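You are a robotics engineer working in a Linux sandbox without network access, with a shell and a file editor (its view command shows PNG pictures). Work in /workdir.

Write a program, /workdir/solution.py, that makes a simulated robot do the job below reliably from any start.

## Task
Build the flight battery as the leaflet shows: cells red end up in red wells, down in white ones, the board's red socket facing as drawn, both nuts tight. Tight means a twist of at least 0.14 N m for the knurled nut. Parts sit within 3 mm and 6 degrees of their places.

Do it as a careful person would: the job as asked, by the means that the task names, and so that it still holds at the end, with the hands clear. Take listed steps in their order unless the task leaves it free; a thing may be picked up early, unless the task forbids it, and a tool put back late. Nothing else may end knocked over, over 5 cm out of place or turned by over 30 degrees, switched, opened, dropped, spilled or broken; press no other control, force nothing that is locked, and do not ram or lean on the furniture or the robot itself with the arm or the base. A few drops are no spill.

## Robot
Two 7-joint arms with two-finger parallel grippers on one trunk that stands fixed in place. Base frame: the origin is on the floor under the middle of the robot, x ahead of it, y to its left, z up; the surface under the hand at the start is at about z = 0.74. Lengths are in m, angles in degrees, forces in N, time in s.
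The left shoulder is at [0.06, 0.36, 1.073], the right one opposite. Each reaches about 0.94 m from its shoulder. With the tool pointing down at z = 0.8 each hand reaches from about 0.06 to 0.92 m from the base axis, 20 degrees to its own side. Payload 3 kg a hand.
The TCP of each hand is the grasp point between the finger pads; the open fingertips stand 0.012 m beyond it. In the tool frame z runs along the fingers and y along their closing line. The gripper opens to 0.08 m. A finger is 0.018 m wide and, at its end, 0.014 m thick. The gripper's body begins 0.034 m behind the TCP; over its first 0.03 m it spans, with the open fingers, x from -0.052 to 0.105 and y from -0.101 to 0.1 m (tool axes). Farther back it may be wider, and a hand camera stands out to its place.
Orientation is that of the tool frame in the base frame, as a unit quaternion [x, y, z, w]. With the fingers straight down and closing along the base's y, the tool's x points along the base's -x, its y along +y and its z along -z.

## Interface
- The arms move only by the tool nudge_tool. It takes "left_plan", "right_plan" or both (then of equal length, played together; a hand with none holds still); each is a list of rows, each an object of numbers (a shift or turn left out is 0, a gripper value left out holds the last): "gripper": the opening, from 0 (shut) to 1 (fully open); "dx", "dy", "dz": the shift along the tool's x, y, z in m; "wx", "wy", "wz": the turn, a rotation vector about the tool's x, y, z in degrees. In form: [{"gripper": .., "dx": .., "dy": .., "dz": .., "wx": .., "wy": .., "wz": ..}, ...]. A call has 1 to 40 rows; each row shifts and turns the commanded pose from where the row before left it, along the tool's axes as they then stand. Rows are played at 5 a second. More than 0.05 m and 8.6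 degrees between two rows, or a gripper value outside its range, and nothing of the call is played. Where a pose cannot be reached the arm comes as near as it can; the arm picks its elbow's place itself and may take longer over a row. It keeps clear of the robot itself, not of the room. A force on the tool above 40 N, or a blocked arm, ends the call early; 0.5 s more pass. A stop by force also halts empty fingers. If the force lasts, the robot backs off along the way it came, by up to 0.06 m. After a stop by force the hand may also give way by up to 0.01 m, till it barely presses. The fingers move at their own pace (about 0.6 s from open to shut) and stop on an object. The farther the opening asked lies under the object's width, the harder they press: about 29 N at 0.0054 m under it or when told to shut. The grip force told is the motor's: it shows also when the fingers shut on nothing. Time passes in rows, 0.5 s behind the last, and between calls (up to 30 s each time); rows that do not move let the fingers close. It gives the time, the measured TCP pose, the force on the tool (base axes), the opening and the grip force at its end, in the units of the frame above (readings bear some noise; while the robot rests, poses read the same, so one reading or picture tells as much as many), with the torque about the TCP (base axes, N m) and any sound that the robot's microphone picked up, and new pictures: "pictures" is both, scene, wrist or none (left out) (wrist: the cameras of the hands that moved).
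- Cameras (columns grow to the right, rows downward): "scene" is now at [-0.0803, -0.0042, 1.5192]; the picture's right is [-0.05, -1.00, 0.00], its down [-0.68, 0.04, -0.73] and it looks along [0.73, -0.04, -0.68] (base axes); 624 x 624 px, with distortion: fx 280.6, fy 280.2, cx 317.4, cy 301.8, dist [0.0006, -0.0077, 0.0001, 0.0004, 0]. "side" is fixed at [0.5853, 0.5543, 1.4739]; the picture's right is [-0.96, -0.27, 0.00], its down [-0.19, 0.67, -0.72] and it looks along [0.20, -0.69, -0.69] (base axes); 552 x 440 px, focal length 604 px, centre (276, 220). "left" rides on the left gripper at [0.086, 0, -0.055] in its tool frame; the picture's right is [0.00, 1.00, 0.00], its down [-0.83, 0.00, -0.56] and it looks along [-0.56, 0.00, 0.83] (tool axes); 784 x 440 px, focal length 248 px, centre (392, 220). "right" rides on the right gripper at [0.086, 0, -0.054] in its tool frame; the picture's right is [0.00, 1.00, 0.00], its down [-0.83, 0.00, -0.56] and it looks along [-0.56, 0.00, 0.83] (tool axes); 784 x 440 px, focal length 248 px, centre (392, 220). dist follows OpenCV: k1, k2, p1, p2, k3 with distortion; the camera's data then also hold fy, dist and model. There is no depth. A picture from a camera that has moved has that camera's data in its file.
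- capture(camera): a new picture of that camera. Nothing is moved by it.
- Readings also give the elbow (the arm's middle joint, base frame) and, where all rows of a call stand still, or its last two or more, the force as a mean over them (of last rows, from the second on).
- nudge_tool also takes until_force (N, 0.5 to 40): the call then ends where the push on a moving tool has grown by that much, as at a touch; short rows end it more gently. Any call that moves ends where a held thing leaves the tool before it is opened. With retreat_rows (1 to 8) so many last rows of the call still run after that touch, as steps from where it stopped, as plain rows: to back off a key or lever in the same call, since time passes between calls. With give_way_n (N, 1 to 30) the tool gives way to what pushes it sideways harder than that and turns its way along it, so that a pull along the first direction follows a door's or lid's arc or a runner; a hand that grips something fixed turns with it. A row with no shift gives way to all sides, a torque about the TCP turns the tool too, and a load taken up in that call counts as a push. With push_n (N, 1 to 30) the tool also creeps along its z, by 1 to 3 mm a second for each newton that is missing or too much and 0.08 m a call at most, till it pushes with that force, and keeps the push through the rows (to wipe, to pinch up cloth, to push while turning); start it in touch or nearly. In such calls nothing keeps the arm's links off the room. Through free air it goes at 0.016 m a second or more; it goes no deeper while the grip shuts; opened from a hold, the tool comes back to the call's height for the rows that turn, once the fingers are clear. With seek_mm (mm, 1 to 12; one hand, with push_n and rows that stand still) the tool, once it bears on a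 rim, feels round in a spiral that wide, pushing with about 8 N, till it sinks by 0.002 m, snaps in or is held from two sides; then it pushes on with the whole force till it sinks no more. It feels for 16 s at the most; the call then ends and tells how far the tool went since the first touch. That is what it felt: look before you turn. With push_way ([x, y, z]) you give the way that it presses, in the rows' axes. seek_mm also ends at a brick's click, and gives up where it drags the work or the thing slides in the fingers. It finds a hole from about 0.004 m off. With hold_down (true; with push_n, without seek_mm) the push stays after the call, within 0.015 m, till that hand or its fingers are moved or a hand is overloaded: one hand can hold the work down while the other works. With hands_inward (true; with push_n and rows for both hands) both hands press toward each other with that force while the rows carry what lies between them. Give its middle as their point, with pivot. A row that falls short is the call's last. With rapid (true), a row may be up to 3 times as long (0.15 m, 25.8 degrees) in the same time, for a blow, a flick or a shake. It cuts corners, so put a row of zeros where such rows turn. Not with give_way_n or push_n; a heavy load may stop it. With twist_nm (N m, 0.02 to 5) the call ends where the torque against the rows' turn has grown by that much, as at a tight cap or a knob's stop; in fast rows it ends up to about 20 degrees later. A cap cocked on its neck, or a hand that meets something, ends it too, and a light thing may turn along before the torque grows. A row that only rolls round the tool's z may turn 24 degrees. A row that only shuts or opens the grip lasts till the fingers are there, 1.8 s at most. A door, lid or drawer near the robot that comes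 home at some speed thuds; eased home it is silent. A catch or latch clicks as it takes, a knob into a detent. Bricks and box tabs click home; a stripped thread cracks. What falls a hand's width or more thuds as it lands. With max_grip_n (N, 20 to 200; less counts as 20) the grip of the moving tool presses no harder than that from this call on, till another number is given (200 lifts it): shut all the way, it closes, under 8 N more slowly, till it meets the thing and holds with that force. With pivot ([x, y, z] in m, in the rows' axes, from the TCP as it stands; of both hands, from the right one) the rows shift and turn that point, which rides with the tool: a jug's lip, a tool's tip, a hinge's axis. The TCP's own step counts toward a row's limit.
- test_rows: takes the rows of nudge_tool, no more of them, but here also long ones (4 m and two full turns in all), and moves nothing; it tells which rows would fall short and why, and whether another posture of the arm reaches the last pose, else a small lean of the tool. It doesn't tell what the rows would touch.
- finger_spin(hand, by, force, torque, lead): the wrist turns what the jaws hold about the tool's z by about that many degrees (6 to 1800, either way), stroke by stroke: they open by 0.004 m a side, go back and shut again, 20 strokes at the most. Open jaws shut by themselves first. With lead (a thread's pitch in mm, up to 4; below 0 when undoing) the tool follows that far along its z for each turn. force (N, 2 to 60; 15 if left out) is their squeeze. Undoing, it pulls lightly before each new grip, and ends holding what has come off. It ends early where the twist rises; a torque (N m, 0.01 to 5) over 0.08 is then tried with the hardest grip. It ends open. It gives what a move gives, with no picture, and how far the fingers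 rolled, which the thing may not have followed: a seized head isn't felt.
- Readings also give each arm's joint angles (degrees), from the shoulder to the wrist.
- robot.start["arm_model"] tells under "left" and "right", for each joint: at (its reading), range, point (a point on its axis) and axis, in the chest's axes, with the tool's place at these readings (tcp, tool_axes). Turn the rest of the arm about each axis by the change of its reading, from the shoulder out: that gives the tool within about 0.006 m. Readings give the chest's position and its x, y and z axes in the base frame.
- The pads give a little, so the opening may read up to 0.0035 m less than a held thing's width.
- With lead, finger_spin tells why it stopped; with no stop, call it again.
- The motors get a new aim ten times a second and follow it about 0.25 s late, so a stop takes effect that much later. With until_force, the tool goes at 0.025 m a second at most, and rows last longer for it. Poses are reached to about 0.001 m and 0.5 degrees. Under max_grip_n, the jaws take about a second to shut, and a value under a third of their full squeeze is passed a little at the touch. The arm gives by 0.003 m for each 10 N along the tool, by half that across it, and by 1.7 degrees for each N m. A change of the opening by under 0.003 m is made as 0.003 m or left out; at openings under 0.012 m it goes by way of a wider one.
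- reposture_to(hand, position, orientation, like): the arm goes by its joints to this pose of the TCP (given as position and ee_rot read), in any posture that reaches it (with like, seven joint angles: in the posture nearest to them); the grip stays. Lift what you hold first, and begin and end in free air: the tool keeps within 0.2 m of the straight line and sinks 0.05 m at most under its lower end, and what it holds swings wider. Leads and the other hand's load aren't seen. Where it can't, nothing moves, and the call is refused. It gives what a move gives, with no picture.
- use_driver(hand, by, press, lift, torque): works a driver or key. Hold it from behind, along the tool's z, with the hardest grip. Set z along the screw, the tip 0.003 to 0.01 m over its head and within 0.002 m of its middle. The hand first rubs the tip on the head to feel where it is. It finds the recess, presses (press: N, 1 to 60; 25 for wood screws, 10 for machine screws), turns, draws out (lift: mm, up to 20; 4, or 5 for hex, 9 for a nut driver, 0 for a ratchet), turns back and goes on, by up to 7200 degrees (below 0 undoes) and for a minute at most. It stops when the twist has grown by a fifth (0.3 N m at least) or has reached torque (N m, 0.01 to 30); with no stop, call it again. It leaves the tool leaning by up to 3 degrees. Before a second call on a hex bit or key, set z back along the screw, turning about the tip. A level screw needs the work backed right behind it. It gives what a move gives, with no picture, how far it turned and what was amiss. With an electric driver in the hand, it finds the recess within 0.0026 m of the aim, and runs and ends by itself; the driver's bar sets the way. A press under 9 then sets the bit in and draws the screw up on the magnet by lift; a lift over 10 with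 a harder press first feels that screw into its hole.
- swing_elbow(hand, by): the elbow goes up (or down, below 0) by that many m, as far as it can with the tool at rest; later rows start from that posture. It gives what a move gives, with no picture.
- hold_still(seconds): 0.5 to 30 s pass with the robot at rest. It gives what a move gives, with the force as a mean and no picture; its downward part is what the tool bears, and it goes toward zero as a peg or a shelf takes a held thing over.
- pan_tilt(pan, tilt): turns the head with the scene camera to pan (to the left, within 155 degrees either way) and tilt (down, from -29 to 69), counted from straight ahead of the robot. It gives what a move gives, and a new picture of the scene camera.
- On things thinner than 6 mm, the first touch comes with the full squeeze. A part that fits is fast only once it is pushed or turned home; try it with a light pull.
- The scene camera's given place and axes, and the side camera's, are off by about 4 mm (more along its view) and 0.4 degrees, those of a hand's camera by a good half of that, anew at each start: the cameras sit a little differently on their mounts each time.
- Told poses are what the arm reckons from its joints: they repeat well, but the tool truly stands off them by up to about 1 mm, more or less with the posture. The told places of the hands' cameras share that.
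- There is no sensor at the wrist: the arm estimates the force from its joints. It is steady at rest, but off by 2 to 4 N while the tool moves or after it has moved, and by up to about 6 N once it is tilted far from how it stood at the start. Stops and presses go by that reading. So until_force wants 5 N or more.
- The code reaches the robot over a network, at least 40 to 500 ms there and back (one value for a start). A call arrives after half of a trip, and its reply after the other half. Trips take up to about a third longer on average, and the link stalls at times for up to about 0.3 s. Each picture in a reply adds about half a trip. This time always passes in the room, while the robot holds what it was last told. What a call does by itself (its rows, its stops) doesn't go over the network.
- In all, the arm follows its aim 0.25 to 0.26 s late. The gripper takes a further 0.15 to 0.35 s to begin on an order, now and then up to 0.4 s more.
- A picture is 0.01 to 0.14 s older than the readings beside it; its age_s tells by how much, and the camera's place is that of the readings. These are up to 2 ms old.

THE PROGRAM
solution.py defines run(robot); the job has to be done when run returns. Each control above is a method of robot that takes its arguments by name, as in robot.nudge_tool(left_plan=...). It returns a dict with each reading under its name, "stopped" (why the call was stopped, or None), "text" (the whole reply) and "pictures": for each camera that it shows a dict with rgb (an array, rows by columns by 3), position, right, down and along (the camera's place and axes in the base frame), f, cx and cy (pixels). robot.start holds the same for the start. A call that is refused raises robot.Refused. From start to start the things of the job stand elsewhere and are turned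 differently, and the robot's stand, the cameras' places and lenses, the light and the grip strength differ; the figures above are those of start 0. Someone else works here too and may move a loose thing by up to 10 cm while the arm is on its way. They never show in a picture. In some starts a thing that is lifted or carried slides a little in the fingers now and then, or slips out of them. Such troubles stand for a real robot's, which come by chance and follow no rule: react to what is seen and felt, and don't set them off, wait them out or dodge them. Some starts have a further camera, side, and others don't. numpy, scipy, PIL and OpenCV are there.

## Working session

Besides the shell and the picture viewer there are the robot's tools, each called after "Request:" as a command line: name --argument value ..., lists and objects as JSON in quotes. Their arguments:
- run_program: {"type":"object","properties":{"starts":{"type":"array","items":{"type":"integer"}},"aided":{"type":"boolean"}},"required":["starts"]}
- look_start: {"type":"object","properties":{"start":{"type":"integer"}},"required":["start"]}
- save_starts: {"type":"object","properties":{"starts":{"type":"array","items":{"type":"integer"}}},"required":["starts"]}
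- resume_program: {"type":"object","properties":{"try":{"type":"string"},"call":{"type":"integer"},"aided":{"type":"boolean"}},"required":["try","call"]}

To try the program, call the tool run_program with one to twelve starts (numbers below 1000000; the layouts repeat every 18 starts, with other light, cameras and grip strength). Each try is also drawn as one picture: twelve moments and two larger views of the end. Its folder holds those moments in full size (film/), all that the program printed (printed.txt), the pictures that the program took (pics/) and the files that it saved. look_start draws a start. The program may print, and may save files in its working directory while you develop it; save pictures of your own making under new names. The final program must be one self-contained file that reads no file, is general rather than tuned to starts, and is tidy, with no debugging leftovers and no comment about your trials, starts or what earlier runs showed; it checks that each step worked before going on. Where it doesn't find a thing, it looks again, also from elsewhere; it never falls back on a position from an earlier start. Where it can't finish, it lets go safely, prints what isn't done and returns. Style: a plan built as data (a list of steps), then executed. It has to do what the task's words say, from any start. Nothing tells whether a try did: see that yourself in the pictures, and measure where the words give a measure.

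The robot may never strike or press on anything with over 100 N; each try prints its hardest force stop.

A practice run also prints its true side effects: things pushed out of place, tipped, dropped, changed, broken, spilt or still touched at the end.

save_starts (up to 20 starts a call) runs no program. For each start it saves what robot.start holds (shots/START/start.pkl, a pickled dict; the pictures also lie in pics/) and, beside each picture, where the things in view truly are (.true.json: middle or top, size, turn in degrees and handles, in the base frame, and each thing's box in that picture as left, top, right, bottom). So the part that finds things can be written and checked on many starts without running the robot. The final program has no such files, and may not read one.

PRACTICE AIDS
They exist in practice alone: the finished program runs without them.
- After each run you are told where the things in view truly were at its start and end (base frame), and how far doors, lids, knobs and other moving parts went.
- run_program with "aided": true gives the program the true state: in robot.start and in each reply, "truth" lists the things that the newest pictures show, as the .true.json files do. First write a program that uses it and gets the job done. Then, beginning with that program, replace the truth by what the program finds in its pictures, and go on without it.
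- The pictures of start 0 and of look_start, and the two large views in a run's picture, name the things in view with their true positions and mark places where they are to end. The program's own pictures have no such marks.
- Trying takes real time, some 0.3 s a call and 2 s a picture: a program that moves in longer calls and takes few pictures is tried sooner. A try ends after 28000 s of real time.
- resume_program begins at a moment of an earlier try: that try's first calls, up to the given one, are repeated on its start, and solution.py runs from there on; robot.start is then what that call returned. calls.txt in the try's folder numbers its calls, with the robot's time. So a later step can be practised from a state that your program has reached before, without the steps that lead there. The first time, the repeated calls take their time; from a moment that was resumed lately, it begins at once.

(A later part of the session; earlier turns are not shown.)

```bash
cd /workdir; cat src/f_planning.py
```

```text
# ---------------------------------------------------------------- planning

WORK_SPOT = np.array([0.63, 0.0])
HOVER = TABLE + 0.11        # the height of an empty hand that looks at a part
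INLAND = 0.09               # how far from the table's edges a part is handled, where there is a choice
MAKESHIFT = 200             # the cost of having to set a part down and take it anew


@dataclass(frozen=True, eq=False)
class Seat:
    """Where a part is to go, in the pack's frame."""
    name: str
    place: np.ndarray
    turns: tuple    # the turns about its upright axis that will do
    entry: float    # how far above its place it first meets something, in millimetres
    thread: float = 0.0     # how far it is then screwed down

    @property
    def model(self):
        return nearest_rest(self.name, self.place)[0].solids

    @property
    def solids(self):
        """What the part adds to the pack's model; a nut may be anywhere on the thread."""
        model = (disc(0, 0, NUT_WIDTH, -self.thread, NUT_HEIGHT),) if self.thread else self.model
        return tuple(solid.placed(self.place) for solid in model)


@dataclass(frozen=True, eq=False)
class Grasp:
    hand: str
    part: Part
    grip: Grip
    yaw: float
    pitch: float

    @property
    def tool(self):
        height = self.grip.tips * MM + tips_below(self.pitch)
        return self.part.foot @ downward((self.grip.x * MM, self.grip.y * MM, height), self.yaw, self.pitch)

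    @property
    def poised(self):
        """Where the hand looks at the part before it comes down on it."""
        tool = self.tool
        return pose(self.part.foot[:3, 2] * max(HOVER - tool[2, 3], 0.05)) @ tool

    @property
    def in_hand(self):
        return inverse(self.tool) @ self.part.pose


def tips_below(pitch):
    """How far the fingertips reach below the TCP."""
    return 0.012 * np.cos(np.radians(pitch)) + 0.009 * np.sin(np.radians(abs(pitch)))


def strain(hand, tool):
    """How hard a pose is for the arm: about 0 if it is easy, infinite if it is out of reach."""
    back = shoulder(hand) - apply(tool, (0, 0, -0.207))
    spare = 0.719 - np.linalg.norm(back - 0.088 * unit(back - (back @ tool[:3, 2]) * tool[:3, 2]))
    wound = abs(lean_and_yaw(hand, tool)[1] - unwound_yaw(hand, tool[:3, 3]))
    if spare < 0.008 or wound > 152:
        return np.inf
    stretch = max(0.04 - spare, 0) * 60 + max(0.016 - spare, 0) * 1500
    return stretch + (wound / 120) ** 4 + max(-tool[1, 3] * SIDE[hand], 0) * 5


def clearance(solids, frame, points):
    local = apply(inverse(frame), points) / MM
    local = local[(np.abs(local[:, :2]) < 150).all(1)]
    return min(solid.gap(local).min(initial=100) for solid in solids if solid.filled) * MM


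def room(tool, opening, obstacles):
    """How far the hand stays from the obstacles, and its body from the table."""
    fingers = finger_solids(round(opening, 3))
    if lowest(fingers, tool) < TABLE + MM:
        return -np.inf
    return min(clearance(fingers + HAND_BODY, tool, obstacles), lowest(HAND_BODY, tool) - TABLE)


def pose_cost(hand, tool, opening, obstacles, least):
    cost = strain(hand, tool)
    if np.isinf(cost):
        return cost
    gap = room(tool, opening, obstacles)
    return cost + max(0.012 - gap, 0) * 400 if gap >= least else np.inf


def best_placing(hand, part, in_hand, width, place, turns, obstacles):
    """The least costly way to put a held part in its place: its cost and the part's pose."""
    centre = flat(*place[:3, 3], heading(place[:3, 0]))
    closing = (inverse(centre) @ place @ inverse(in_hand))[:3, 1]
    square = 0 if part.name not in ("cell", "nut") or abs(place[2, 2]) < 0.5 else 90 - heading(closing)
    poses = [centre @ turn("z", square + yaw) @ inverse(centre) @ place for yaw in turns]
    return min(((pose_cost(hand, final @ inverse(in_hand), width + 0.003, obstacles, -0.001), final)
                for final in poses), key=lambda option: option[0])


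def handovers_needed(in_hand, place):
    """How often a held cell has to change hands until its free end is the one that goes down."""
    if in_hand[:3, 2] @ in_hand[:3, 3] * place[2, 2] > 0:
        return 1
    return 0 if abs(in_hand[2, 2]) > 0.6 else 2


def grasps(part, obstacles, least=0.002):
    """The grasps of a part that leave the hand so much room, with their costs, the best first."""
    options = []
    for hand, grip in itertools.product(HANDS, part.rest.grips):
        for pitch, yaw in itertools.product(grip.pitches, grip.yaws):
            grasp = Grasp(hand, part, grip, yaw, pitch)
            cost = pose_cost(hand, grasp.tool, grip.opening * MM, obstacles, least)
            if cost < np.inf and max(strain(hand, lifted(grasp.tool, HOVER)), strain(hand, grasp.poised)) < np.inf:
                options.append((cost + abs(pitch) / 8 + grip.cost + MAKESHIFT * grip.makeshift, grasp))
    return sorted(options, key=lambda option: option[0])


def best_grasp(bench, parts, place, turns):
    """The best way to take one of the parts for this place, unlike those already tried; None if there is none.

    If no grasp will do for the place, any is given by which the part can be taken elsewhere.
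    """
    best, least = None, np.inf
    for margin in (0.002, 0.0, -0.003):
        for part in parts:
            obstacles = bench.obstacles(part)
            for cost, grasp in grasps(part, obstacles, margin):
                if cost >= least:
                    break
                cost += 15 * sum(distance(tool, grasp.tool) < 0.02 and angle_between(tool, grasp.tool) < 25
                                 for tool in bench.tried)
                if not grasp.grip.makeshift:
                    changes = handovers_needed(grasp.in_hand, place) if part.name == "cell" else 0
                    cost += 50 * changes or min(best_placing(grasp.hand, part, grasp.in_hand, grasp.grip.width * MM,
                                                             place, turns, obstacles)[0], MAKESHIFT)
                if cost < least and all(room(tool, grasp.grip.opening * MM, obstacles) >= margin
                                        for tool in poses_between(grasp.hand, grasp.poised, grasp.tool, 0.008)):
                    best, least = grasp, cost
        if best:
            return best
    return None


def spot_cost(bench, frame, askew):
    too_far, at_edge = max(frame[0, 3] - 0.71, 0), max(INLAND - bench.inland(frame[:3, 3]).min(), 0)
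    return 20 * np.linalg.norm(frame[:2, 3] - WORK_SPOT) + 80 * too_far + 120 * at_edge + askew / 20


def free_places(bench, part, yaws):
    """Poses on the table in which the part has room, with their costs, the best first."""
    space, options = bench.free_space(part), []
    outline = apply(part.rest.lie, surface(part.solids[:2])[::3])
    for (x, y, _), yaw in itertools.product(table_grid((0.51, 0.78, -0.24, 0.25), 0.015).reshape(-1, 3), yaws):
        foot = flat(x, y, TABLE, yaw)
        gap = bench.at(space, apply(foot, outline)).min()
        if gap > 0.012:
            cost = spot_cost(bench, foot, abs(yaw - 90)) + max(0.05 - gap, 0) * 60
            options.append((cost, foot @ part.rest.lie))
    return sorted(options, key=lambda option: option[0])


def nut_turner(pack, stud):
    """The hand for the nut on this stud, and the yaw at which its camera points away from the pack."""
    outward = pack[:3, 0] * np.sign(stud)
    return "left" if outward[1] > 0 else "right", heading(-outward)


def over_nut(pack, stud, yaw, pitch=0.0):
    return downward(apply(pack, (stud * MM, 0, (NUT_SEAT + 2.5) * MM + tips_below(pitch))), yaw, pitch)


def work_cost(pack, obstacles, takings):
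    """How much a pack standing there would hinder the work on its nuts and the taking of the flat parts."""
    cost = 0.0
    for stud in STUDS:
        hand, yaw = nut_turner(pack, stud)
        middle = unwound_yaw(hand, pack[:3, 3])
        tools = [over_nut(pack, stud, yaw, -45)] + [over_nut(pack, stud, middle + by) for by in (-120, -40, 40, 120)]
        cost += np.mean([pose_cost(hand, tool, 0.03, obstacles, 0.008) for tool in tools])
    block = apply(pack, surface((Solid(0, 0, 114, 58, 15, 40, STUD_TOP),)))
    for options in takings:
        least = options[0][0] + 20
        for price, grasp in options:
            if price < least:
                least = min(least, price + max(0.025 - clearance(HAND_BODY, grasp.tool, block), 0) * 400)
        cost += least - options[0][0]
    return cost


def work_spot(bench):
    """The pose in which the pack is best built; None if there is no room for it."""
    base, best, least = bench.pack, None, np.inf
    takings = [grasps(part, bench.obstacles(base, part))[:20]
               for part in bench.parts if part.name not in ("base", "cell")]
    obstacles, askew = bench.obstacles(base), abs(heading(base.pose[:3, 0]) % 180 - 90)
    options = [(spot_cost(bench, base.pose, askew) - 1.5, base.pose)] if askew < 30 else []
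    for cost, pack in options + free_places(bench, base, (90, 75, 105, 60, 120))[:150]:
        if cost < least:
            cost += work_cost(pack, obstacles, filter(None, takings))
            if cost < least:
                best, least = pack, cost
    return best


def handover_poses(bench, giver, in_hand):
    """Both hands' poses at which a cell, held level, goes from one to the other end first."""
    obstacles, side = bench.obstacles(), SIDE[giver]
    free_end = np.sign(in_hand[:3, 2] @ in_hand[:3, 3])
    level = [turn("x", 90 * side * free_end) @ turn("z", roll) for roll in range(0, 360, 10)]

    def oddness(cell):
        lean, yaw = lean_and_yaw(giver, shift(*WORK_SPOT, 1.0) @ cell @ inverse(in_hand))
        return np.linalg.norm(lean) + abs(yaw) / 2

    cell, space, options = min(level, key=oddness), bench.free_space(), []
    for point in table_grid((0.52, 0.7, -0.16, 0.17), 0.04).reshape(-1, 3):
        middle = pose(point + (0, 0, 0.21))
        giving = middle @ cell @ inverse(in_hand)
        taking = middle @ shift(y=-side * (CELL_END - 7) * MM) @ turn("x", 90 * side) @ downward((0, 0, 0))
        cost = pose_cost(giver, giving, 0.04, obstacles, 0.015) + pose_cost(other(giver), taking, 0.04, obstacles, 0.015)
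        options.append((cost - 40 * min(bench.at(space, point), 0.1), giving, taking))
    cost, giving, taking = min(options, key=lambda option: option[0])
    return (giving, taking) if cost < np.inf else None


def parking(bench, hand):
    """Where an idle hand waits: off to its side, and short of the wall that may stand behind the table."""
    spots = np.linspace((0.64, 0.46, 1.07), (0.45, 0.36, 1.07), 9) * (1, SIDE[hand], 1)
    far = bench.normals[:, 0] > 0.35
    return downward(next((spot for spot in spots if bench.inland(spot)[far].min() > 0.13), spots[-1]))


def turning_point(bench, up, over, loaded):
    """A place on the robot's side of a way where the hand may turn; a load is kept well over the table."""
    a, b = up[:3, 3], over[:3, 3]
    least = np.minimum(bench.inland(a), bench.inland(b)).clip(max=INLAND) - MM
    points = np.linspace((min(a[0], b[0]) - 0.08, *(a + b)[1:] / 2), (a + b) / 2, 12)
    return next(point for point in points if not loaded or all(bench.inland(point) > least))


def route(bench, hand, start, goal, opening, load):
    """The lowest way up, across and down that leaves the hand and its load room; None if there is none."""
    obstacles = bench.obstacles()

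    def clear(tool):
        if load:
            frame = tool @ load.pose
            if min(clearance(load.solids, frame, obstacles), lowest(load.solids, frame) - TABLE) < 0.01:
                return False
        return room(tool, opening, obstacles) > 0.01

    for level in TABLE + np.array((0.07, 0.09, 0.11, 0.13, 0.16, 0.2, 0.26, 0.34)):
        up, over = lifted(start, level), lifted(goal, level)
        nearer = turning_point(bench, up, over, load is not None)
        for turning in ([], [pose(up[:3, 3], over[:3, :3])], [pose(over[:3, 3], up[:3, :3])],
                        [pose(nearer, up[:3, :3]), pose(nearer, over[:3, :3])]):
            way = [up, *turning, over]
            if all(strain(hand, tool) < np.inf for tool in turning) and clear(up) and clear(over) and all(
                    clear(tool) for a, b in itertools.pairwise(way) for tool in poses_between(hand, a, b, 0.015)):
                return [*way, goal]
    return None
```

```bash
cd /workdir; cat src/g_job.py src/h_plan.py
```

```text
# --------------------------------------------------------------------- job

SURVEYS = (((0.53, 0.20, 1.08, -10), (0.70, 0.18, 1.08, -5), (0.58, 0.32, 1.07, 0)),
           ((0.50, 0.14, 1.05, 5), (0.62, 0.15, 1.06, 10), (0.72, 0.30, 1.07, 5)))
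TOUCH = 7.0         # newtons
AIMS = ((0, 0), (0, 0), (1.1, 0), (-1.1, 0), (0, 1.1), (0, -1.1), (2.2, 0), (-2.2, 0))     # millimetres
THREAD_PITCH = 0.0007
LONG_STROKE, SHORT_STROKE = 270, 64
RUN_DOWN = 7        # long strokes; they leave a nut just above the board
FULL_TURN = 2700    # more than it takes to seat a nut, from the start of its thread
MOST_STROKES = 40   # short ones in one attempt
TIGHT_GRIP = 40     # newtons; the pads slip on a nut before its thread can strip
TWIST = 0.16        # newton metres that a tight nut has to withstand


def roll_rows(degrees, lead=THREAD_PITCH):
    count = int(abs(degrees) / 23) + 1
    return [{"wz": degrees / count, "dz": lead * degrees / count / 360}] * count


class Job:
    """The actions that the plan is made of."""

    def __init__(self, robot):
        self.arms, self.bench = Arms(robot), Bench()
        self.held = dict.fromkeys(HANDS)
        self.strokes = dict.fromkeys(STUDS, 0)  # the long strokes begun on each nut
        self.turned = dict.fromkeys(STUDS, 0)   # how far each nut is known to have been turned

    # ---- moving

    def move(self, hand, *way, stride=0.04, opening=None, **options):
        """Goes through the poses of the way; with until_force, tells whether a touch ended it."""
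        rows = self.arms.rows(hand, way, min(stride, 0.016) if self.held[hand] else stride)
        if opening is not None:
            rows[0] |= jaws(opening)
        stopped = self.arms.play({hand: rows}, **options)
        self.check_hold(hand)
        if stopped and "until_force" not in options:
            raise Setback(f"the {hand} arm was stopped: {self.arms.reply['stopped']}")
        tool = self.arms.tool(hand)
        if not stopped and (distance(tool, way[-1]) > 0.005 or angle_between(tool, way[-1]) > 4):
            raise Setback(f"the {hand} arm fell short")
        return stopped

    def feel(self, hand, goal, what):
        """Goes gently to a goal where nothing should be in the way."""
        start = self.arms.tool(hand)
        if self.move(hand, goal, stride=0.005, until_force=TOUCH + 2):
            self.move(hand, start, stride=0.01)
            raise Setback(f"the fingers met something on their way to the {what}")

    def check_hold(self, hand):
        part = self.held[hand]
        if part and "left the tool" in (self.arms.reply["stopped"] or ""):
            self.arms.play({hand: [STILL] * 5})
        if part and self.arms.opening(hand) < min(grip.width for grip in part.rest.grips) * MM / 2:
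            self.held[hand] = None
            raise Setback(f"the {part.name} slipped out of the {hand} hand")

    def set_jaws(self, hand, opening):
        self.arms.play({hand: [jaws(opening)]})

    def shut_on(self, hand, width, what, **options):
        """Shuts the jaws, and opens them again if there is nothing of that width between them."""
        opening = self.arms.opening(hand)
        self.arms.play({hand: [jaws(0)]}, **options)
        if abs(self.arms.opening(hand) - width * MM) > 0.003:
            self.set_jaws(hand, min(opening, FULL_OPENING))
            raise Setback(f"the fingers missed the {what}")

    def travel(self, hand, goal, opening=None, **options):
        """Goes up, across and down to the goal, clear of all that is known."""
        width = max(opening or 0, self.arms.opening(hand))
        way = route(self.bench, hand, self.arms.tool(hand), goal, width, self.held[hand])
        if way is None:
            raise Setback(f"no clear way for the {hand} hand")
        if opening is not None:
            self.move(hand, way.pop(0))
        self.move(hand, *way, opening=opening, **options)

    def rise(self, hand, **options):
        tool = self.arms.tool(hand)
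        self.move(hand, lifted(tool, max(HOVER, tool[2, 3] + 0.035)), stride=0.015, **options)

    def park(self, hand):
        goal = parking(self.bench, hand)
        if distance(self.arms.tool(hand), goal) > 0.02:
            self.travel(hand, goal)
        self.arms.unwind(hand)

    # ---- looking

    def view(self, hand):
        view, part = self.arms.view(hand), self.held[hand]
        return view.behind([(part.solids, view.tool @ part.pose)]) if part else view

    def look_around(self, stops):
        views = []
        for x, y, z, pitch in stops:
            goals = {hand: downward((x, y * SIDE[hand], z), 0, pitch) for hand in HANDS}
            plans = {hand: self.arms.rows(hand, [lifted(self.arms.tool(hand), z), goals[hand]]) for hand in HANDS}
            for rows in plans.values():
                rows[-1] |= jaws(FULL_OPENING)
            if self.arms.play({hand: rows + [STILL] * 2 for hand, rows in plans.items()}, look=True):
                raise Setback(f"the arms were stopped: {self.arms.reply['stopped']}")
            self.arms.calibrate()
            views += [self.arms.view(hand) for hand in HANDS]
        return views

    def survey(self):
        """Finds all parts, from further places if one is missing."""
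        views = []
        for stops in SURVEYS:
            views += self.look_around(stops)
            self.bench.read(views)
            if not self.bench.missing():
                break
        self.stand_clear()
        if not self.bench.named("base"):
            raise Setback("the base is nowhere to be seen")
        self.bench.mapped = self.bench.mapped or not self.bench.missing()

    def locate(self, part, hand):
        """Corrects the pose of a resting part by the hand's latest picture."""
        seen, was = self.bench.look_for(part, self.view(hand)), part.pose
        if seen.quality < SEEN:
            raise Setback(f"the {part.name} is not where it was")
        same_rest = seen.rest is part.rest
        part.rest, part.pose, part.askew = seen.rest, seen.pose, seen.askew
        if distance(was, part.pose) > 0.015 or not same_rest:
            raise Setback(f"the {part.name} has moved")

    def measure(self, hand):
        """Corrects how the held part sits in the hand by the latest picture."""
        view, part = self.arms.view(hand), self.held[hand]

        def fitted(slide, spread):
            axes = np.abs(part.pose[:3, :3].T)
            return fit([view], part.solids, view.tool @ shift(z=slide * MM) @ part.pose,
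                       (*axes @ spread[:3], *axes @ spread[3:]), self.bench.things(), NEAR_REACHES)

        result = fitted(0, (1, 0.3, 0.4, 0.4, 0.7, 1.5))
        if result.quality < 0.8:
            slid = best_of(fitted(slide, (3, 0.5, 3, 1.5, 4, 2)) for slide in (0, 4, 8, 12, -4))
            sunk = apply(inverse(view.tool), slid.pose[:3, 3])[2] - part.pose[2, 3] > 2.5 * MM
            if slid.quality > result.quality + 0.08 and (sunk or result.quality < 0.6):
                result = slid
        if result.quality < 0.4:
            raise Setback(f"the {part.name} has shifted in the {hand} hand")
        part.pose = inverse(view.tool) @ result.pose

    # ---- handling

    def choose(self, parts, place, turns):
        """The best grasp of one of the parts, first of all of one that has fallen onto the pack."""
        fallen = [part for part in parts if self.bench.on_pack(part.pose)]
        for some in (fallen, [part for part in parts if part not in fallen]):
            if grasp := best_grasp(self.bench, some, place, turns):
                return grasp
        raise Setback("there is no such part that can be taken")

    def approach(self, grasp):
        self.park(other(grasp.hand))
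        self.travel(grasp.hand, grasp.poised, grasp.grip.opening * MM, look=True)
        self.locate(grasp.part, grasp.hand)

    def pick(self, name, place, turns):
        """Takes a part of this name in a way that suits the place where it is to go; gives the grasp."""
        grasp = self.choose(self.bench.named(name), place, turns)
        if grasp.part.askew:
            self.approach(grasp)
            grasp = self.choose([grasp.part], place, turns)
        hand, part = grasp.hand, grasp.part
        self.bench.tried.append(grasp.tool)
        self.approach(grasp)
        self.move(hand, grasp.poised)
        self.feel(hand, grasp.tool, part.name)
        self.shut_on(hand, grasp.grip.width, part.name)
        self.bench.parts.remove(part)
        self.take(hand, part, grasp.tool)
        return grasp

    def take(self, hand, part, tool):
        """Notes a part as held; the fingers have drawn it to their middle along their closing line."""
        now = self.arms.tool(hand)
        part.pose = shift(y=-apply(inverse(now), tool[:3, 3])[1]) @ inverse(now) @ part.pose
        self.held[hand], part.askew = part, False

    def release(self, hand):
        """Lets go; gives the part, with its pose in the base frame."""
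        part, self.held[hand] = self.held[hand], None
        part.pose = self.arms.tool(hand) @ part.pose
        self.set_jaws(hand, min(self.arms.opening(hand) + 0.0045, FULL_OPENING))
        return part

    def lower(self, hand):
        """Lowers the held part till it touches, and leaves it there."""
        tool = self.arms.tool(hand)
        self.move(hand, raised(tool, TABLE - tool[2, 3]), stride=0.004, until_force=TOUCH)
        self.bench.parts.append(self.release(hand))
        self.rise(hand)

    def set_down(self, hand, places, turns):
        """Puts the held part on the table, in the first of the places that the hand can serve."""
        part, obstacles = self.held[hand], self.bench.obstacles()
        for place in places:
            cost, final = best_placing(hand, part, part.pose, self.arms.opening(hand), raised(place, 0.006),
                                       turns, obstacles)
            if cost < np.inf:
                self.travel(hand, raised(final @ inverse(part.pose), 0.02))
                self.lower(hand)
                return
        raise Setback(f"no room to set the {part.name} down")

    def put_aside(self, hand):
        """Puts the held part down where there is room, the way up that is easiest; failing that, where it is."""
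        part = self.held[hand]
        if part.rest is ON_RIM:     # it is let go aslant, and falls flat
            part.pose = part.pose @ turn("y", -21)
        if part is not self.bench.pack:
            part.rest, _ = nearest_rest(part.name, turn("y", 180) @ part.pose)
        places = [place for _, place in free_places(self.bench, part, (90,))]
        try:
            self.set_down(hand, places[:60], (0, 180) if part.rest.period else ALL_ROUND[::2])
        except Setback:
            if not self.held[hand]:
                raise
            self.lower(hand)

    def hand_over(self, giver):
        """Passes the held cell to the other hand, which takes it by its free end."""
        taker, cell = other(giver), self.held[giver]
        poses = handover_poses(self.bench, giver, cell.pose)
        if poses is None:
            raise Setback("no room to turn the cell over")
        giving, taking = poses
        self.travel(giver, giving, look=True)
        self.measure(giver)
        frame = self.arms.tool(giver) @ cell.pose
        free_end = np.sign(cell.pose[:3, 2] @ cell.pose[:3, 3])
        taking[:3, 3] = apply(frame, (0, 0, free_end * (CELL_END - 7) * MM))
        self.travel(taker, taking @ shift(z=-0.07), 0.04)
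        self.check_hold(giver)
        self.feel(taker, taking, "cell")
        self.shut_on(taker, CELL_WIDTH, "cell")
        self.held[giver], cell.pose = None, frame
        self.take(taker, cell, taking)
        self.set_jaws(giver, 0.04)
        self.move(giver, self.arms.tool(giver) @ shift(z=-0.07), stride=0.02)
        self.park(giver)
        return taker

    def insert(self, hand, seat):
        """Lowers the held part onto its seat, aiming by the hand's camera."""
        part, pack = self.held[hand], self.bench.pack
        cost, final = best_placing(hand, part, part.pose, self.arms.opening(hand), pack.pose @ seat.place,
                                   seat.turns, self.bench.obstacles())
        if cost == np.inf:
            raise Setback(f"the {hand} hand can't put the {part.name} in as it holds it")
        place = inverse(pack.pose) @ final

        def above(height, aim=(0, 0)):
            tool = raised(pack.pose @ place @ inverse(part.pose), height * MM)
            return pose(turn("z", heading(tool[:3, 1]) - 90)[:3, :2] @ aim * MM) @ tool

        def look_again():
            self.measure(hand)
            self.locate(pack, hand)

        over_studs = STUD_TOP + 14 - lowest(part.solids, place) / MM
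        self.travel(hand, above(over_studs), look=True)
        look_again()
        self.move(hand, above(over_studs))
        for aim in AIMS:
            self.move(hand, above(seat.entry + 6), stride=0.005, until_force=TOUCH + 2, look=True)
            look_again()
            self.move(hand, above(seat.entry + 3, aim), above(-3, aim), stride=0.003, until_force=TOUCH)
            # A nut is not lifted again: once it has found the thread, it would take the pack along.
            if seat.thread or self.arms.tool(hand)[2, 3] < above(seat.entry / 3)[2, 3]:
                return
        raise Setback(f"the {part.name} doesn't go home")

    def seated(self, hand, seat):
        """Whether the hand's latest picture shows the seat's part in its place; notes it either way."""
        bench = self.bench
        bench.fill(seat)
        try:
            self.locate(bench.pack, hand)
        finally:
            bench.fill(seat, False)
        place, others = bench.pack.pose @ seat.place, bench.things(*bench.named(seat.name))
        seen = best_of(fit([self.view(hand)], seat.model, raised(place, -depth * MM), (0.6, 0.6, 1, 1, 1, 1), others)
                       for depth in np.arange(0, seat.thread + 1, 2))
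        x, y, z = (seen.pose - place)[:3, 3] / MM
        if seen.quality < SEEN or seen.count < 12 or np.hypot(x, y) > 2.5 or not -seat.thread - 2 < z < 2:
            return False
        bench.parts = [part for part in bench.parts if part is bench.pack or distance(part.pose, place) > 0.01]
        bench.fill(seat)
        return True

    def inspect(self, seat):
        """Looks whether a part has come to sit on the seat."""
        spot = apply(self.bench.pack.pose, (*seat.place[:2, 3], (STUD_TOP + 45) * MM))
        hand = "left" if spot[1] > 0 else "right"
        self.park(other(hand))
        self.travel(hand, downward(spot), 0.06, look=True)
        return self.seated(hand, seat)

    # ---- the steps

    def set_up_base(self):
        """Moves the base to where both hands can work on it."""
        base, spot = self.bench.pack, work_spot(self.bench)
        if spot is None:
            raise Setback("no room to work on the base")
        if spot is not base.pose:
            hand = self.pick("base", spot, (0, 180)).hand
            self.set_down(hand, [spot], (0, 180))
            self.move(hand, raised(self.arms.tool(hand), 0.02), look=True)
            self.locate(base, hand)

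    def mount(self, seat):
        """Fetches a part and puts it on its seat, unless it has got there in an earlier attempt."""
        if self.bench.tried and self.inspect(seat):
            return
        grasp = self.pick(seat.name, self.bench.pack.pose @ seat.place, seat.turns)
        hand = grasp.hand
        if grasp.grip.makeshift:
            raise Setback(f"the {seat.name} has to be set down and taken anew")
        while seat.name == "cell" and handovers_needed(self.held[hand].pose, seat.place):
            hand = self.hand_over(hand)
        self.insert(hand, seat)
        self.release(hand)
        self.rise(hand, look=True)
        if not self.seated(hand, seat):
            raise Setback(f"the {seat.name} is not in its place")

    def screw_on(self, seat):
        """Puts a nut on its stud and turns it down in long strokes, while it still runs freely."""
        self.mount(seat)
        pack, stud = self.bench.pack, round(seat.place[0, 3] / MM)
        hand, _ = nut_turner(pack.pose, stud)

        def start(height=0.0):
            yaw = unwound_yaw(hand, apply(pack.pose, seat.place[:3, 3])) + 135
            return raised(over_nut(pack.pose, stud, yaw), height)

        self.park(other(hand))
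        self.travel(hand, start(0.035), 0.03, look=True)
        self.locate(pack, hand)
        self.move(hand, start(0.035))
        self.feel(hand, start(0.002), "nut")
        while self.strokes[stud] < RUN_DOWN:
            self.move(hand, start(0.002), start())
            self.shut_on(hand, NUT_WIDTH, "nut")
            self.strokes[stud] += 1
            self.arms.play({hand: [*roll_rows(LONG_STROKE), STILL, jaws(0.03), *roll_rows(-LONG_STROKE, 0)]}, look=True)
            self.locate(pack, hand)
            self.turned[stud] += LONG_STROKE
        self.rise(hand)

    def tighten(self, stud):
        """Turns a nut until the pads slip on it, while the other hand holds the pack by the other nut."""
        pack = self.bench.pack
        turner, _ = nut_turner(pack.pose, stud)
        self.park(turner)
        for hand, x, pitch, twist in ((other(turner), -stud, -45, 180), (turner, stud, 0, 32)):
            def goal(height=0.0):
                return raised(over_nut(pack.pose, x, nut_turner(pack.pose, stud)[1] + twist, pitch), height)

            self.travel(hand, goal(0.035), 0.034, look=True)
            self.locate(pack, hand)
            self.move(hand, goal(0.035))
            self.feel(hand, goal(), "nut")
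            self.shut_on(hand, NUT_WIDTH, "nut", max_grip_n=TIGHT_GRIP)
        start = self.arms.tool(turner)

        def stroke(rows, **options):
            stopped = self.arms.play({turner: rows}, **options)
            now = self.arms.tool(turner)
            angle = rotation_between(start, now)[2]
            self.arms.play({turner: [jaws(0.028), row(now, start @ turn("z", angle)), *roll_rows(-angle, 0), STILL]})
            self.shut_on(turner, NUT_WIDTH, "nut")
            return stopped

        def resists():
            return all(stroke([{"wz": 3.0}] * 8, twist_nm=TWIST) for _ in range(3))

        for _ in range(MOST_STROKES):
            stroke(roll_rows(SHORT_STROKE))
            self.turned[stud] += SHORT_STROKE
            if self.turned[stud] >= FULL_TURN and resists():
                break
        else:
            raise Setback("the nut doesn't come tight")
        for hand in (turner, other(turner)):
            self.set_jaws(hand, 0.034)
            self.rise(hand)
            self.park(hand)

    def stand_clear(self):
        for hand in HANDS:
            self.park(hand)

    def let_go(self):
        """Frees both hands, setting down what they carry, and takes them out of the way."""
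        for hand in sorted(HANDS, key=lambda hand: self.held[hand] is not None):
            if self.held[hand]:
                self.put_aside(hand)
            elif self.arms.tool(hand)[2, 3] < 1.0:
                self.set_jaws(hand, min(self.arms.opening(hand) + 0.006, FULL_OPENING))
                tool = self.arms.tool(hand)
                self.move(hand, tool @ shift(z=-0.05) if tool[2, 2] > -0.3 else raised(tool, 0.035), stride=0.015)
            self.park(hand)


# -------------------------------------------------------------------- plan

@dataclass(frozen=True)
class Step:
    name: str
    action: object
    arguments: tuple = ()


def cell_step(x, y):
    way_up = "up" if WELLS[x, y] == "red" else "down"
    place = shift(x * MM, y * MM, (WELL_FLOOR + CELL_END) * MM) @ turn("x", 0 if way_up == "up" else 180)
    return Step(f"cell red end {way_up} in the well at ({x:g}, {y:g})", Job.mount,
                (Seat("cell", place, (0, 180), WELL_TOP - WELL_FLOOR),))


def nut_step(number, stud):
    place = shift(stud * MM, 0, THREAD_START * MM)
    seat = Seat("nut", place, (0, 90, 180, 270), STUD_TOP - THREAD_START, THREAD_START - NUT_SEAT)
    return Step(f"screw nut {number} on", Job.screw_on, (seat,))


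PLAN = [
    Step("find the parts", Job.survey),
    Step("set up the base", Job.set_up_base),
    *(cell_step(*well) for colour in ("red", "white") for well in WELLS if WELLS[well] == colour),
    Step("spacer", Job.mount, (Seat("spacer", shift(z=SPACER_SEAT * MM), (0, 180), STUD_TOP - SPACER_SEAT),)),
    Step("board", Job.mount, (Seat("board", shift(z=BOARD_SEAT * MM), (0,), STUD_TOP - BOARD_SEAT),)),
    *(nut_step(number, stud) for number, stud in enumerate(STUDS, 1)),
    *(Step(f"tighten nut {number}", Job.tighten, (stud,)) for number, stud in enumerate(STUDS, 1)),
    Step("hands clear", Job.stand_clear),
]
ATTEMPTS = 10


def carry_out(job, step):
    """Does a step; after a setback it frees the hands, looks at the table anew and tries again."""
    job.bench.tried = []
    for attempt in range(ATTEMPTS):
        try:
            if attempt:
                job.let_go()
                job.survey()
            step.action(job, *step.arguments)
            return True
        except (Setback, job.arms.robot.Refused) as trouble:
            print(f"{step.name}: {trouble}")
    return False


def run(robot):
    job = Job(robot)
    for number, step in enumerate(PLAN):
        if not carry_out(job, step):
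            with contextlib.suppress(Setback, robot.Refused):
                job.let_go()
            print("Not done:", "; ".join(step.name for step in PLAN[number:]))
            return
    print("The flight battery is built.")
```

```bash
cd /workdir/dev; cat wrap.py; echo ------; cat e4.py; echo ------; cat resume.py; echo -----; cat t40.py; echo ----; cat t13.py; ls ../runs | tail
```

```text
# ---- dev wrapper
import pickle as _pk, time as _time, traceback as _tb, base64 as _b64, zlib as _zl
np.set_printoptions(suppress=True,precision=1,linewidth=200)
_notes=[]
def _show(T): return '%s y%.1f t%s'%(T[:3,3]*1000,heading(T[:3,0]),np.degrees(T[:2,2]))
class _Logger:
    def __init__(s,robot):
        s._r=robot; s.start=robot.start; s.Refused=robot.Refused; s.log=[]; s._keep('start',{},robot.start); s.hook=None
    def _keep(s,name,k,rep):
        e={a:b for a,b in rep.items() if a not in('pictures','arm_model')}
        e['pictures']={c:{a:b for a,b in p.items() if a!='rgb'} for c,p in rep.get('pictures',{}).items()}
        e['call']=name; e['args']=k; s.log.append(e)
        extra=[l for l in rep.get('text','').split('\n') if l and not l.startswith(('left_','right_','t:','chest','head','right joints','left joints','pictures','stopped in row'))]
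        if extra and name!='start': _note('   text',' / '.join(extra)[:300])
    def __getattr__(s,name):
        f=getattr(s._r,name)
        def g(**k):
            if s.hook: s.hook(name,k)
            rep=f(**k); s._keep(name,k,rep); return rep
        return g
_L=[None]
def _note(*a): _notes.append('%4d '%(len(_L[0].log)-1 if _L[0] else 0)+' '.join(map(str,a)))
_NAME={'base':'pack base','spacer':'cell spacer','board':'contact board','nut':'knurled nut','cell':'flight cell'}
def _truth(job,name,P):
    T=[t for t in job.arms.reply.get('truth',[]) if t['name']==_NAME[name]]
    if not T: return ''
    t=min(T,key=lambda t:np.linalg.norm(np.array(t['centre'])-P[:3,3]))
    return 'ERR %s foot %.1f yaw %s tilt %s'%((P[:2,3]-t['centre'][:2])*1000,(P[2,3]-t['foot_top_z'][0])*1000-(32.5 if name=='cell' else 0),t['yaw'],t['tilt'])
_SEATS=[s.arguments[0] for s in PLAN if s.arguments and isinstance(s.arguments[0],Seat)]
_RESTS=RESTS+(ON_RIM,)
def _ri(p): return _RESTS.index(p.rest) if p.rest in _RESTS else 0
def _dump(j,full=True):
    b=j.bench; D=lambda p:p and (_ri(p),p.pose.copy(),p.quality,p.askew,p is b.pack)
    d=dict(i=len(_L[0].log)-1,parts=[D(p) for p in b.parts],held={h:D(p) for h,p in j.held.items()},built=[_SEATS.index(s) for s in b.built],
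           mounts=dict(j.arms.mounts),balances=dict(j.arms.balances),sleeves=b.sleeves,mapped=b.mapped)
    if full: d.update(heights=b.heights,top=b.top,normals=b.normals,edges=b.edges)
    return d
def _load(j,d):
    b=j.bench
    def P(t):
        if not t: return None
        p=Part(_RESTS[t[0]],t[1].copy(),t[2],t[3])
        if t[4]: b.pack=p
        return p
    b.parts=[P(t) for t in d['parts']]; j.held={h:P(t) for h,t in d['held'].items()}
    for k in d['built']: b.fill(_SEATS[k])
    j.strokes=dict.fromkeys(STUDS,0); j.turned=dict.fromkeys(STUDS,0); j.arms.mounts=dict(d['mounts']); j.arms.balances=dict(d['balances']); j.arms.calibrated=set(HANDS)
    b.sleeves=d['sleeves']; b.mapped=d['mapped']
    if 'heights' in d: b.heights=d['heights']; b.top=d['top']; b.normals,b.edges=square_edges(cv2.convexHull(cv2.findNonZero(b.top.astype(np.uint8)))[:,0,::-1]*GRID+WINDOW[::2])
_states=[]; _jobs=[]; _fits=[]
_fit0=fit
def fit(*a,**k):
    r=_fit0(*a,**k); _fits.append(r); return r
def _wrap(name,after):
    f=getattr(Job,name)
    def g(self,*a,**k):
        _fits.clear(); before=None; res='raised'
        if name in('locate','measure','seated'):
            part=a[0] if name=='locate' else self.held[a[0]] if name=='measure' else self.bench.pack; before=part.pose.copy()
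            d=_dump(self,False); d.update(kind=name,hand=a[1] if name=='locate' else a[0],part=self.bench.parts.index(part) if part in self.bench.parts else None,seat=_SEATS.index(a[1]) if name=='seated' else None); _states.append(d)
        try: res=f(self,*a,**k); return res
        finally:
            try: after(self,before,res,*a,**k)
            except Exception as e: _note('note failed',name,repr(e))
    setattr(Job,name,g)
def _q(b=None):
    if not _fits: return 'q-'
    b=b or max(_fits,key=lambda f:f.quality); return 'q%.2f n%d/%d'%(b.quality,b.count,len(_fits))
_wrap('locate',lambda j,b,r,part,hand:_note('  locate',part.name,_q(),'ASKEW'*part.askew,_show(part.pose),'moved',(part.pose-b)[:3,3]*1000,_truth(j,part.name,part.pose)))
_wrap('measure',lambda j,b,r,hand:_note('  measure',hand[0],j.held[hand].name,_q(),j.held[hand].pose[:3,3]*1000,'moved',(j.held[hand].pose-b)[:3,3]*1000,rotation_between(b,j.held[hand].pose),'z %.1f'%((j.arms.tool(hand)@j.held[hand].pose)[2,3]*1000),_truth(j,j.held[hand].name,j.arms.tool(hand)@j.held[hand].pose)))
_wrap('seated',lambda j,b,r,hand,seat:_note('  seated',seat.name,r,_q(_sf(seat)),(_sf(seat).pose-j.bench.pack.pose@seat.place)[:3,3]*1000))
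def _sf(seat): return max(_fits[-3 if seat.thread else -1:],key=lambda f:f.quality)
_wrap('approach',lambda j,b,r,g:_note(' grasp',g.hand,g.part.name,_ri(g.part),'x',g.grip.x,'w',g.grip.width,'tips',g.grip.tips,'yaw',g.yaw,'pitch',g.pitch))
_wrap('take',lambda j,b,r,hand,*a:_note(' took w %.1f'%(j.arms.opening(hand)*1000),'N',j.arms.reply[hand+'_grasp_force']))
_wrap('survey',lambda j,b,r:_note(' survey missing',j.bench.missing(),' '.join('%s%d%s(%.0f %.0f %.0f %.2f)'%(p.name[:2],_ri(p),'~'*p.askew,*p.pose[:3,3]*1000,p.quality) for p in j.bench.parts)))
def _mv(j,b,r,hand,*way,**k):
    if 'until_force' in k: _note('   guarded',hand[0],'stop' if j.arms.reply['stopped'] else 'free','off',(j.arms.tool(hand)-way[-1])[:3,3]*1000,'F',j.arms.reply[hand+'_contact_force'])
_wrap('move',_mv)
_DROP=dict(p=0,rng=None,left=None,most=4,names=('cell','nut','spacer','board','base'),rows=(3,16))
_take=Job.take
def _tk(j,hand,part,tool):
    _take(j,hand,part,tool); D=_DROP
    if D['rng'] is None: D['rng']=np.random.default_rng(int(abs(j.arms.robot.start['left_position'][0]*1e5)+abs(j.arms.robot.start['t']*10))+D.get('seed',0))
    p=D['p'].get(part.name,0) if isinstance(D['p'],dict) else D['p']
    D['left']=int(D['rng'].integers(*D['rows'])) if D['most']>0 and D['rng'].random()<p else None; D['hand']=hand
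Job.take=_tk
_play=Arms.play
def _pl(a,plans,look=False,**o):
    D=_DROP; h=D.get('hand')
    if D['left'] is not None and list(plans)==[h]:
        rows=plans[h]
        if any('gripper' in r for r in rows): D['left']=None
        elif len(rows)>D['left']:
            k=D['left']; D['left']=None; D['most']-=1; w=a.opening(h)
            _play(a,{h:rows[:k]+[jaws(min(w+0.006,0.08)),STILL,STILL,jaws(0)]}); _note('DROP at',a.tool(h)[:3,3]*1000)
            a.reply['stopped']='the thing has left the tool'; return True
        else: D['left']-=len(rows)
    return _play(a,plans,look,**o)
Arms.play=_pl
_carry=carry_out
def carry_out(job,step):
    _note('STEP',step.name,'t',job.arms.reply['t'],'real %.0f'%(_time.time()-_t0))
    _jobs.append(dict(_dump(job),step=PLAN.index(step)))
    return _carry(job,step)
_print=print
def print(*a): _note('PRINT',*a); _print(len(_L[0].log)-1,*a)
_run=run
def run(robot):
    global _t0
    _t0=_time.time(); _L[0]=_Logger(robot)
    try: _run(_L[0])
    except Exception: _print(_tb.format_exc()[-900:])
    finally:
        _pk.dump(_L[0].log,open('log.pkl','wb')); _pk.dump(_states,open('states.pkl','wb')); open('jobs.pkl','wb').write(_zl.compress(_pk.dumps(_jobs))); open('notes.txt','w').write('\n'.join(_notes)+'\n')
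------

def _rim(job):
    rng=np.random.default_rng(int(abs(job.arms.robot.start['left_position'][0]*1e5)))
    b=job.bench; out=[]
    for nut in b.named('nut'):
        obs=b.obstacles(nut); G=Grip(3.5,ALL_ROUND,34,NUT_WIDTH)
        opts=[(pose_cost(h,g.tool,0.034,obs,0.004)+strain(h,g.poised),g) for h in HANDS for y in ALL_ROUND for g in [Grasp(h,nut,G,y,45)]]
        c,g=min(opts,key=lambda o:o[0]); h=g.hand
        if c==np.inf: continue
        job.park(other(h)); job.travel(h,g.poised,0.034); job.feel(h,g.tool,'nut'); job.shut_on(h,NUT_WIDTH,'nut'); b.parts.remove(nut); job.take(h,nut,g.tool)
        obs=b.obstacles(); space=b.free_space()
        for _ in range(3000):
            p=np.array([rng.uniform(0.58,0.8),rng.uniform(-0.25,0.25),TABLE+0.0195]); y=rng.uniform(-180,180); T=downward(p,y,-32)
            if b.at(space,p)>0.03 and pose_cost(h,T,0.03,obs,0.002)<9 and strain(h,raised(T,0.1))<9: break
        job.travel(h,raised(T,0.03)); job.move(h,T,stride=0.004); job.release(h); job.rise(h)
        nut.pose=flat(*p[:2],TABLE); b.parts.append(nut)
        out.append((p[:2],y+180)); _note('RIM',p*1000,'top toward',wrap(y+180))
    job.stand_clear()
    first=len(_L[0].log)
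    for stops in SURVEYS: job.look_around(stops)
    _pk.dump((out,first,len(_L[0].log)),open('rim.pkl','wb'))
    job.stand_clear()
PLAN[1:]=[Step('rim',_rim)]
ATTEMPTS=2
------
"""resume.py RUN CALL exp.py : builds solution.py that loads the job's state at that call and runs experiment(job)"""
import sys,glob,pickle,zlib,base64
run,call,exp=sys.argv[1],int(sys.argv[2]),sys.argv[3]
d=sorted(glob.glob(f'/workdir/runs/{run}'))[-1]
J=pickle.loads(zlib.decompress(open(d+'/jobs.pkl','rb').read())); S=pickle.load(open(d+'/states.pkl','rb'))
full=dict([x for x in J if x['i']<=call][-1]); later=[s for s in S if full['i']<s['i']<=call]
if later: full.update(later[-1])
print('state of call',full['i'],'step',full['step'])
src=''.join(open(f).read() for f in sorted(glob.glob('/workdir/src/[a-z]_*.py')))+open('wrap.py').read()
src+='\n_STATE=_pk.loads(_zl.decompress(_b64.b64decode(%r)))\n'%base64.b64encode(zlib.compress(pickle.dumps(full)))
src+='''
def _run(robot):
    job=Job.__new__(Job); job.arms=Arms.__new__(Arms); job.arms.robot=robot; job.arms.reply=robot.start
    job.bench=Bench(); job.tried=[]; _load(job,_STATE); _jobs.append(dict(_dump(job),step=_STATE['step']))
    experiment(job)
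def steps(job,*numbers):
    for n in numbers:
        if not carry_out(job,PLAN[n]): print('FAILED',PLAN[n].name); return False
    return True
'''+open(exp).read()
open('/workdir/solution.py','w').write(src)
-----
"""re-read the surveys after setbacks; compare with truth.  t40.py RUNPREFIX[:call] ..."""
from st import *
import time
NAME={'base':'pack base','spacer':'cell spacer','board':'contact board','nut':'knurled nut','cell':'flight cell'}
def surveys(run):
    N=open(rundir(run)+'/notes.txt').read().split('\n'); out=[]; last=None
    for l in N:
        if ' PRINT ' in l: last=(int(l.split()[0]),l.split(':')[-1])
        if ' survey ' in l and last: out.append((last[0],int(l.split()[0]),last[1])); last=None
    return out
def reread(run,a,b):
    R,S,J=data(run); prev=[s for s in S if s['i']<=a]; full=[x for x in J if x['i']<=a][-1]
    j=job_at(run,a,prev[-1] if prev and prev[-1]['i']>=full['i'] else None)
    calls=[i for i in range(a+1,b+1) if i in R and len(R[i]['pictures'])==2]
    V=views_at(run,j,calls[:3]); j.bench.read(V)
    if j.bench.missing() and calls[3:]: V=views_at(run,j,calls); j.bench.read(V)
    T={(t['name'],tuple(t['centre'])):t for i in calls for t in R[i].get('truth',[])}
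    return j,V,list(T.values())
def centre(p):
    h={'base':40,'spacer':5.7,'board':8.2,'nut':6.5,'cell':0}[p.name]; return apply(p.pose,(0,0,h*MM))
def report(j,T):
    b=j.bench; out=[]; seats=[apply(b.pack.pose,s.place[:3,3]) for s in b.built]
    for p in b.parts:
        ts=[t for t in T if t['name']==NAME[p.name]]
        if not ts:
            if p.askew or ri(p)==3: out.append('?%s%d%s q%.2f %s'%(p.name[:2],ri(p),'~'*p.askew,p.quality,(p.pose[:3,3]*1000).round()))
            continue
        t=min(ts,key=lambda t:np.linalg.norm(t['centre']-centre(p))); e=(centre(p)-t['centre'])*1000; t['hit']=1
        tilt=np.degrees(np.arccos(p.pose[2,2].clip(-1,1)))
        if np.linalg.norm(e)>7 or abs(tilt-t['tilt'])>6 or p.askew or t['tilt'] not in(0,1,179,180): out.append('%s%s%d%s q%.2f e%s tilt %.0f/%d'%('BAD '*bool(np.linalg.norm(e)>7 or abs(tilt-t['tilt'])>10),p.name[:2],ri(p),'~'*p.askew,p.quality,e.round(0),tilt,t['tilt']))
    if b.missing(): out.append('MISSING %s'%b.missing())
    return ' | '.join(out)
def cases(args):
    for a in args:
        pre,_,call=a.partition(':')
        for d in sorted(glob.glob('/workdir/runs/%s%s'%(pre,'' if call else '*'))):
            run=d.split('/')[-1]
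            for s in surveys(run):
                if (str(s[0])==call if call else 'slipped' in s[2]): yield run,s
if __name__=='__main__':
    for run,(a,b,why) in cases(sys.argv[1:]):
        t=time.time(); j,V,T=reread(run,a,b); print(run,a,len(V),'%.0fs'%(time.time()-t),report(j,T),flush=True)
----
from lib import *
import time
NAME={'base':'pack base','spacer':'cell spacer','board':'contact board','nut':'knurled nut','cell':'flight cell'}
def rebalance(V):
    P=table_grid((0.58,0.82,-0.3,0.2),0.01)
    for v in V:
        c,k=v.from_above(v.rgb,P); g=np.median(c[k>0],0); v.rgb=v.rgb*(g.mean()/g).astype(np.float32)
def picture(b,k=2):
    im=np.dstack([(np.sqrt(b.heights/0.27)*255),b.top*90,(b.footprint(b.things())==0)*255]).astype(np.uint8)
    return cv2.resize(im[::-1,::-1],None,fx=k,fy=k,interpolation=cv2.INTER_NEAREST)
if __name__=='__main__':
  ims=[]
  for s in range(18):
    a,V,T=survey_views(s); rebalance(V); t=time.time(); b=Bench(); b.read(V); b.mapped=True
    print(s,'%.1fs'%(time.time()-t),b.missing(),' '.join('%s%d %.2f'%(p.name[:2],RESTS.index(p.rest),p.quality)+(' [%.0f]'%(1000*min(np.linalg.norm(p.pose[:2,3]-t['centre'][:2]) for t in T if t['name']==NAME[p.name])) if T else '') for p in b.parts))
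    ims.append(picture(b)); pickle.dump(([(RESTS.index(p.rest),p.pose) for p in b.parts],b.heights,b.top,b.sleeves),open(f'/tmp/bench{s}.pkl','wb'))
  sheet(ims,W=1860)
032_start11
032_start13
032_start14
032_start16
032_start2
032_start4
032_start5
032_start6
032_start7
032_start9
```

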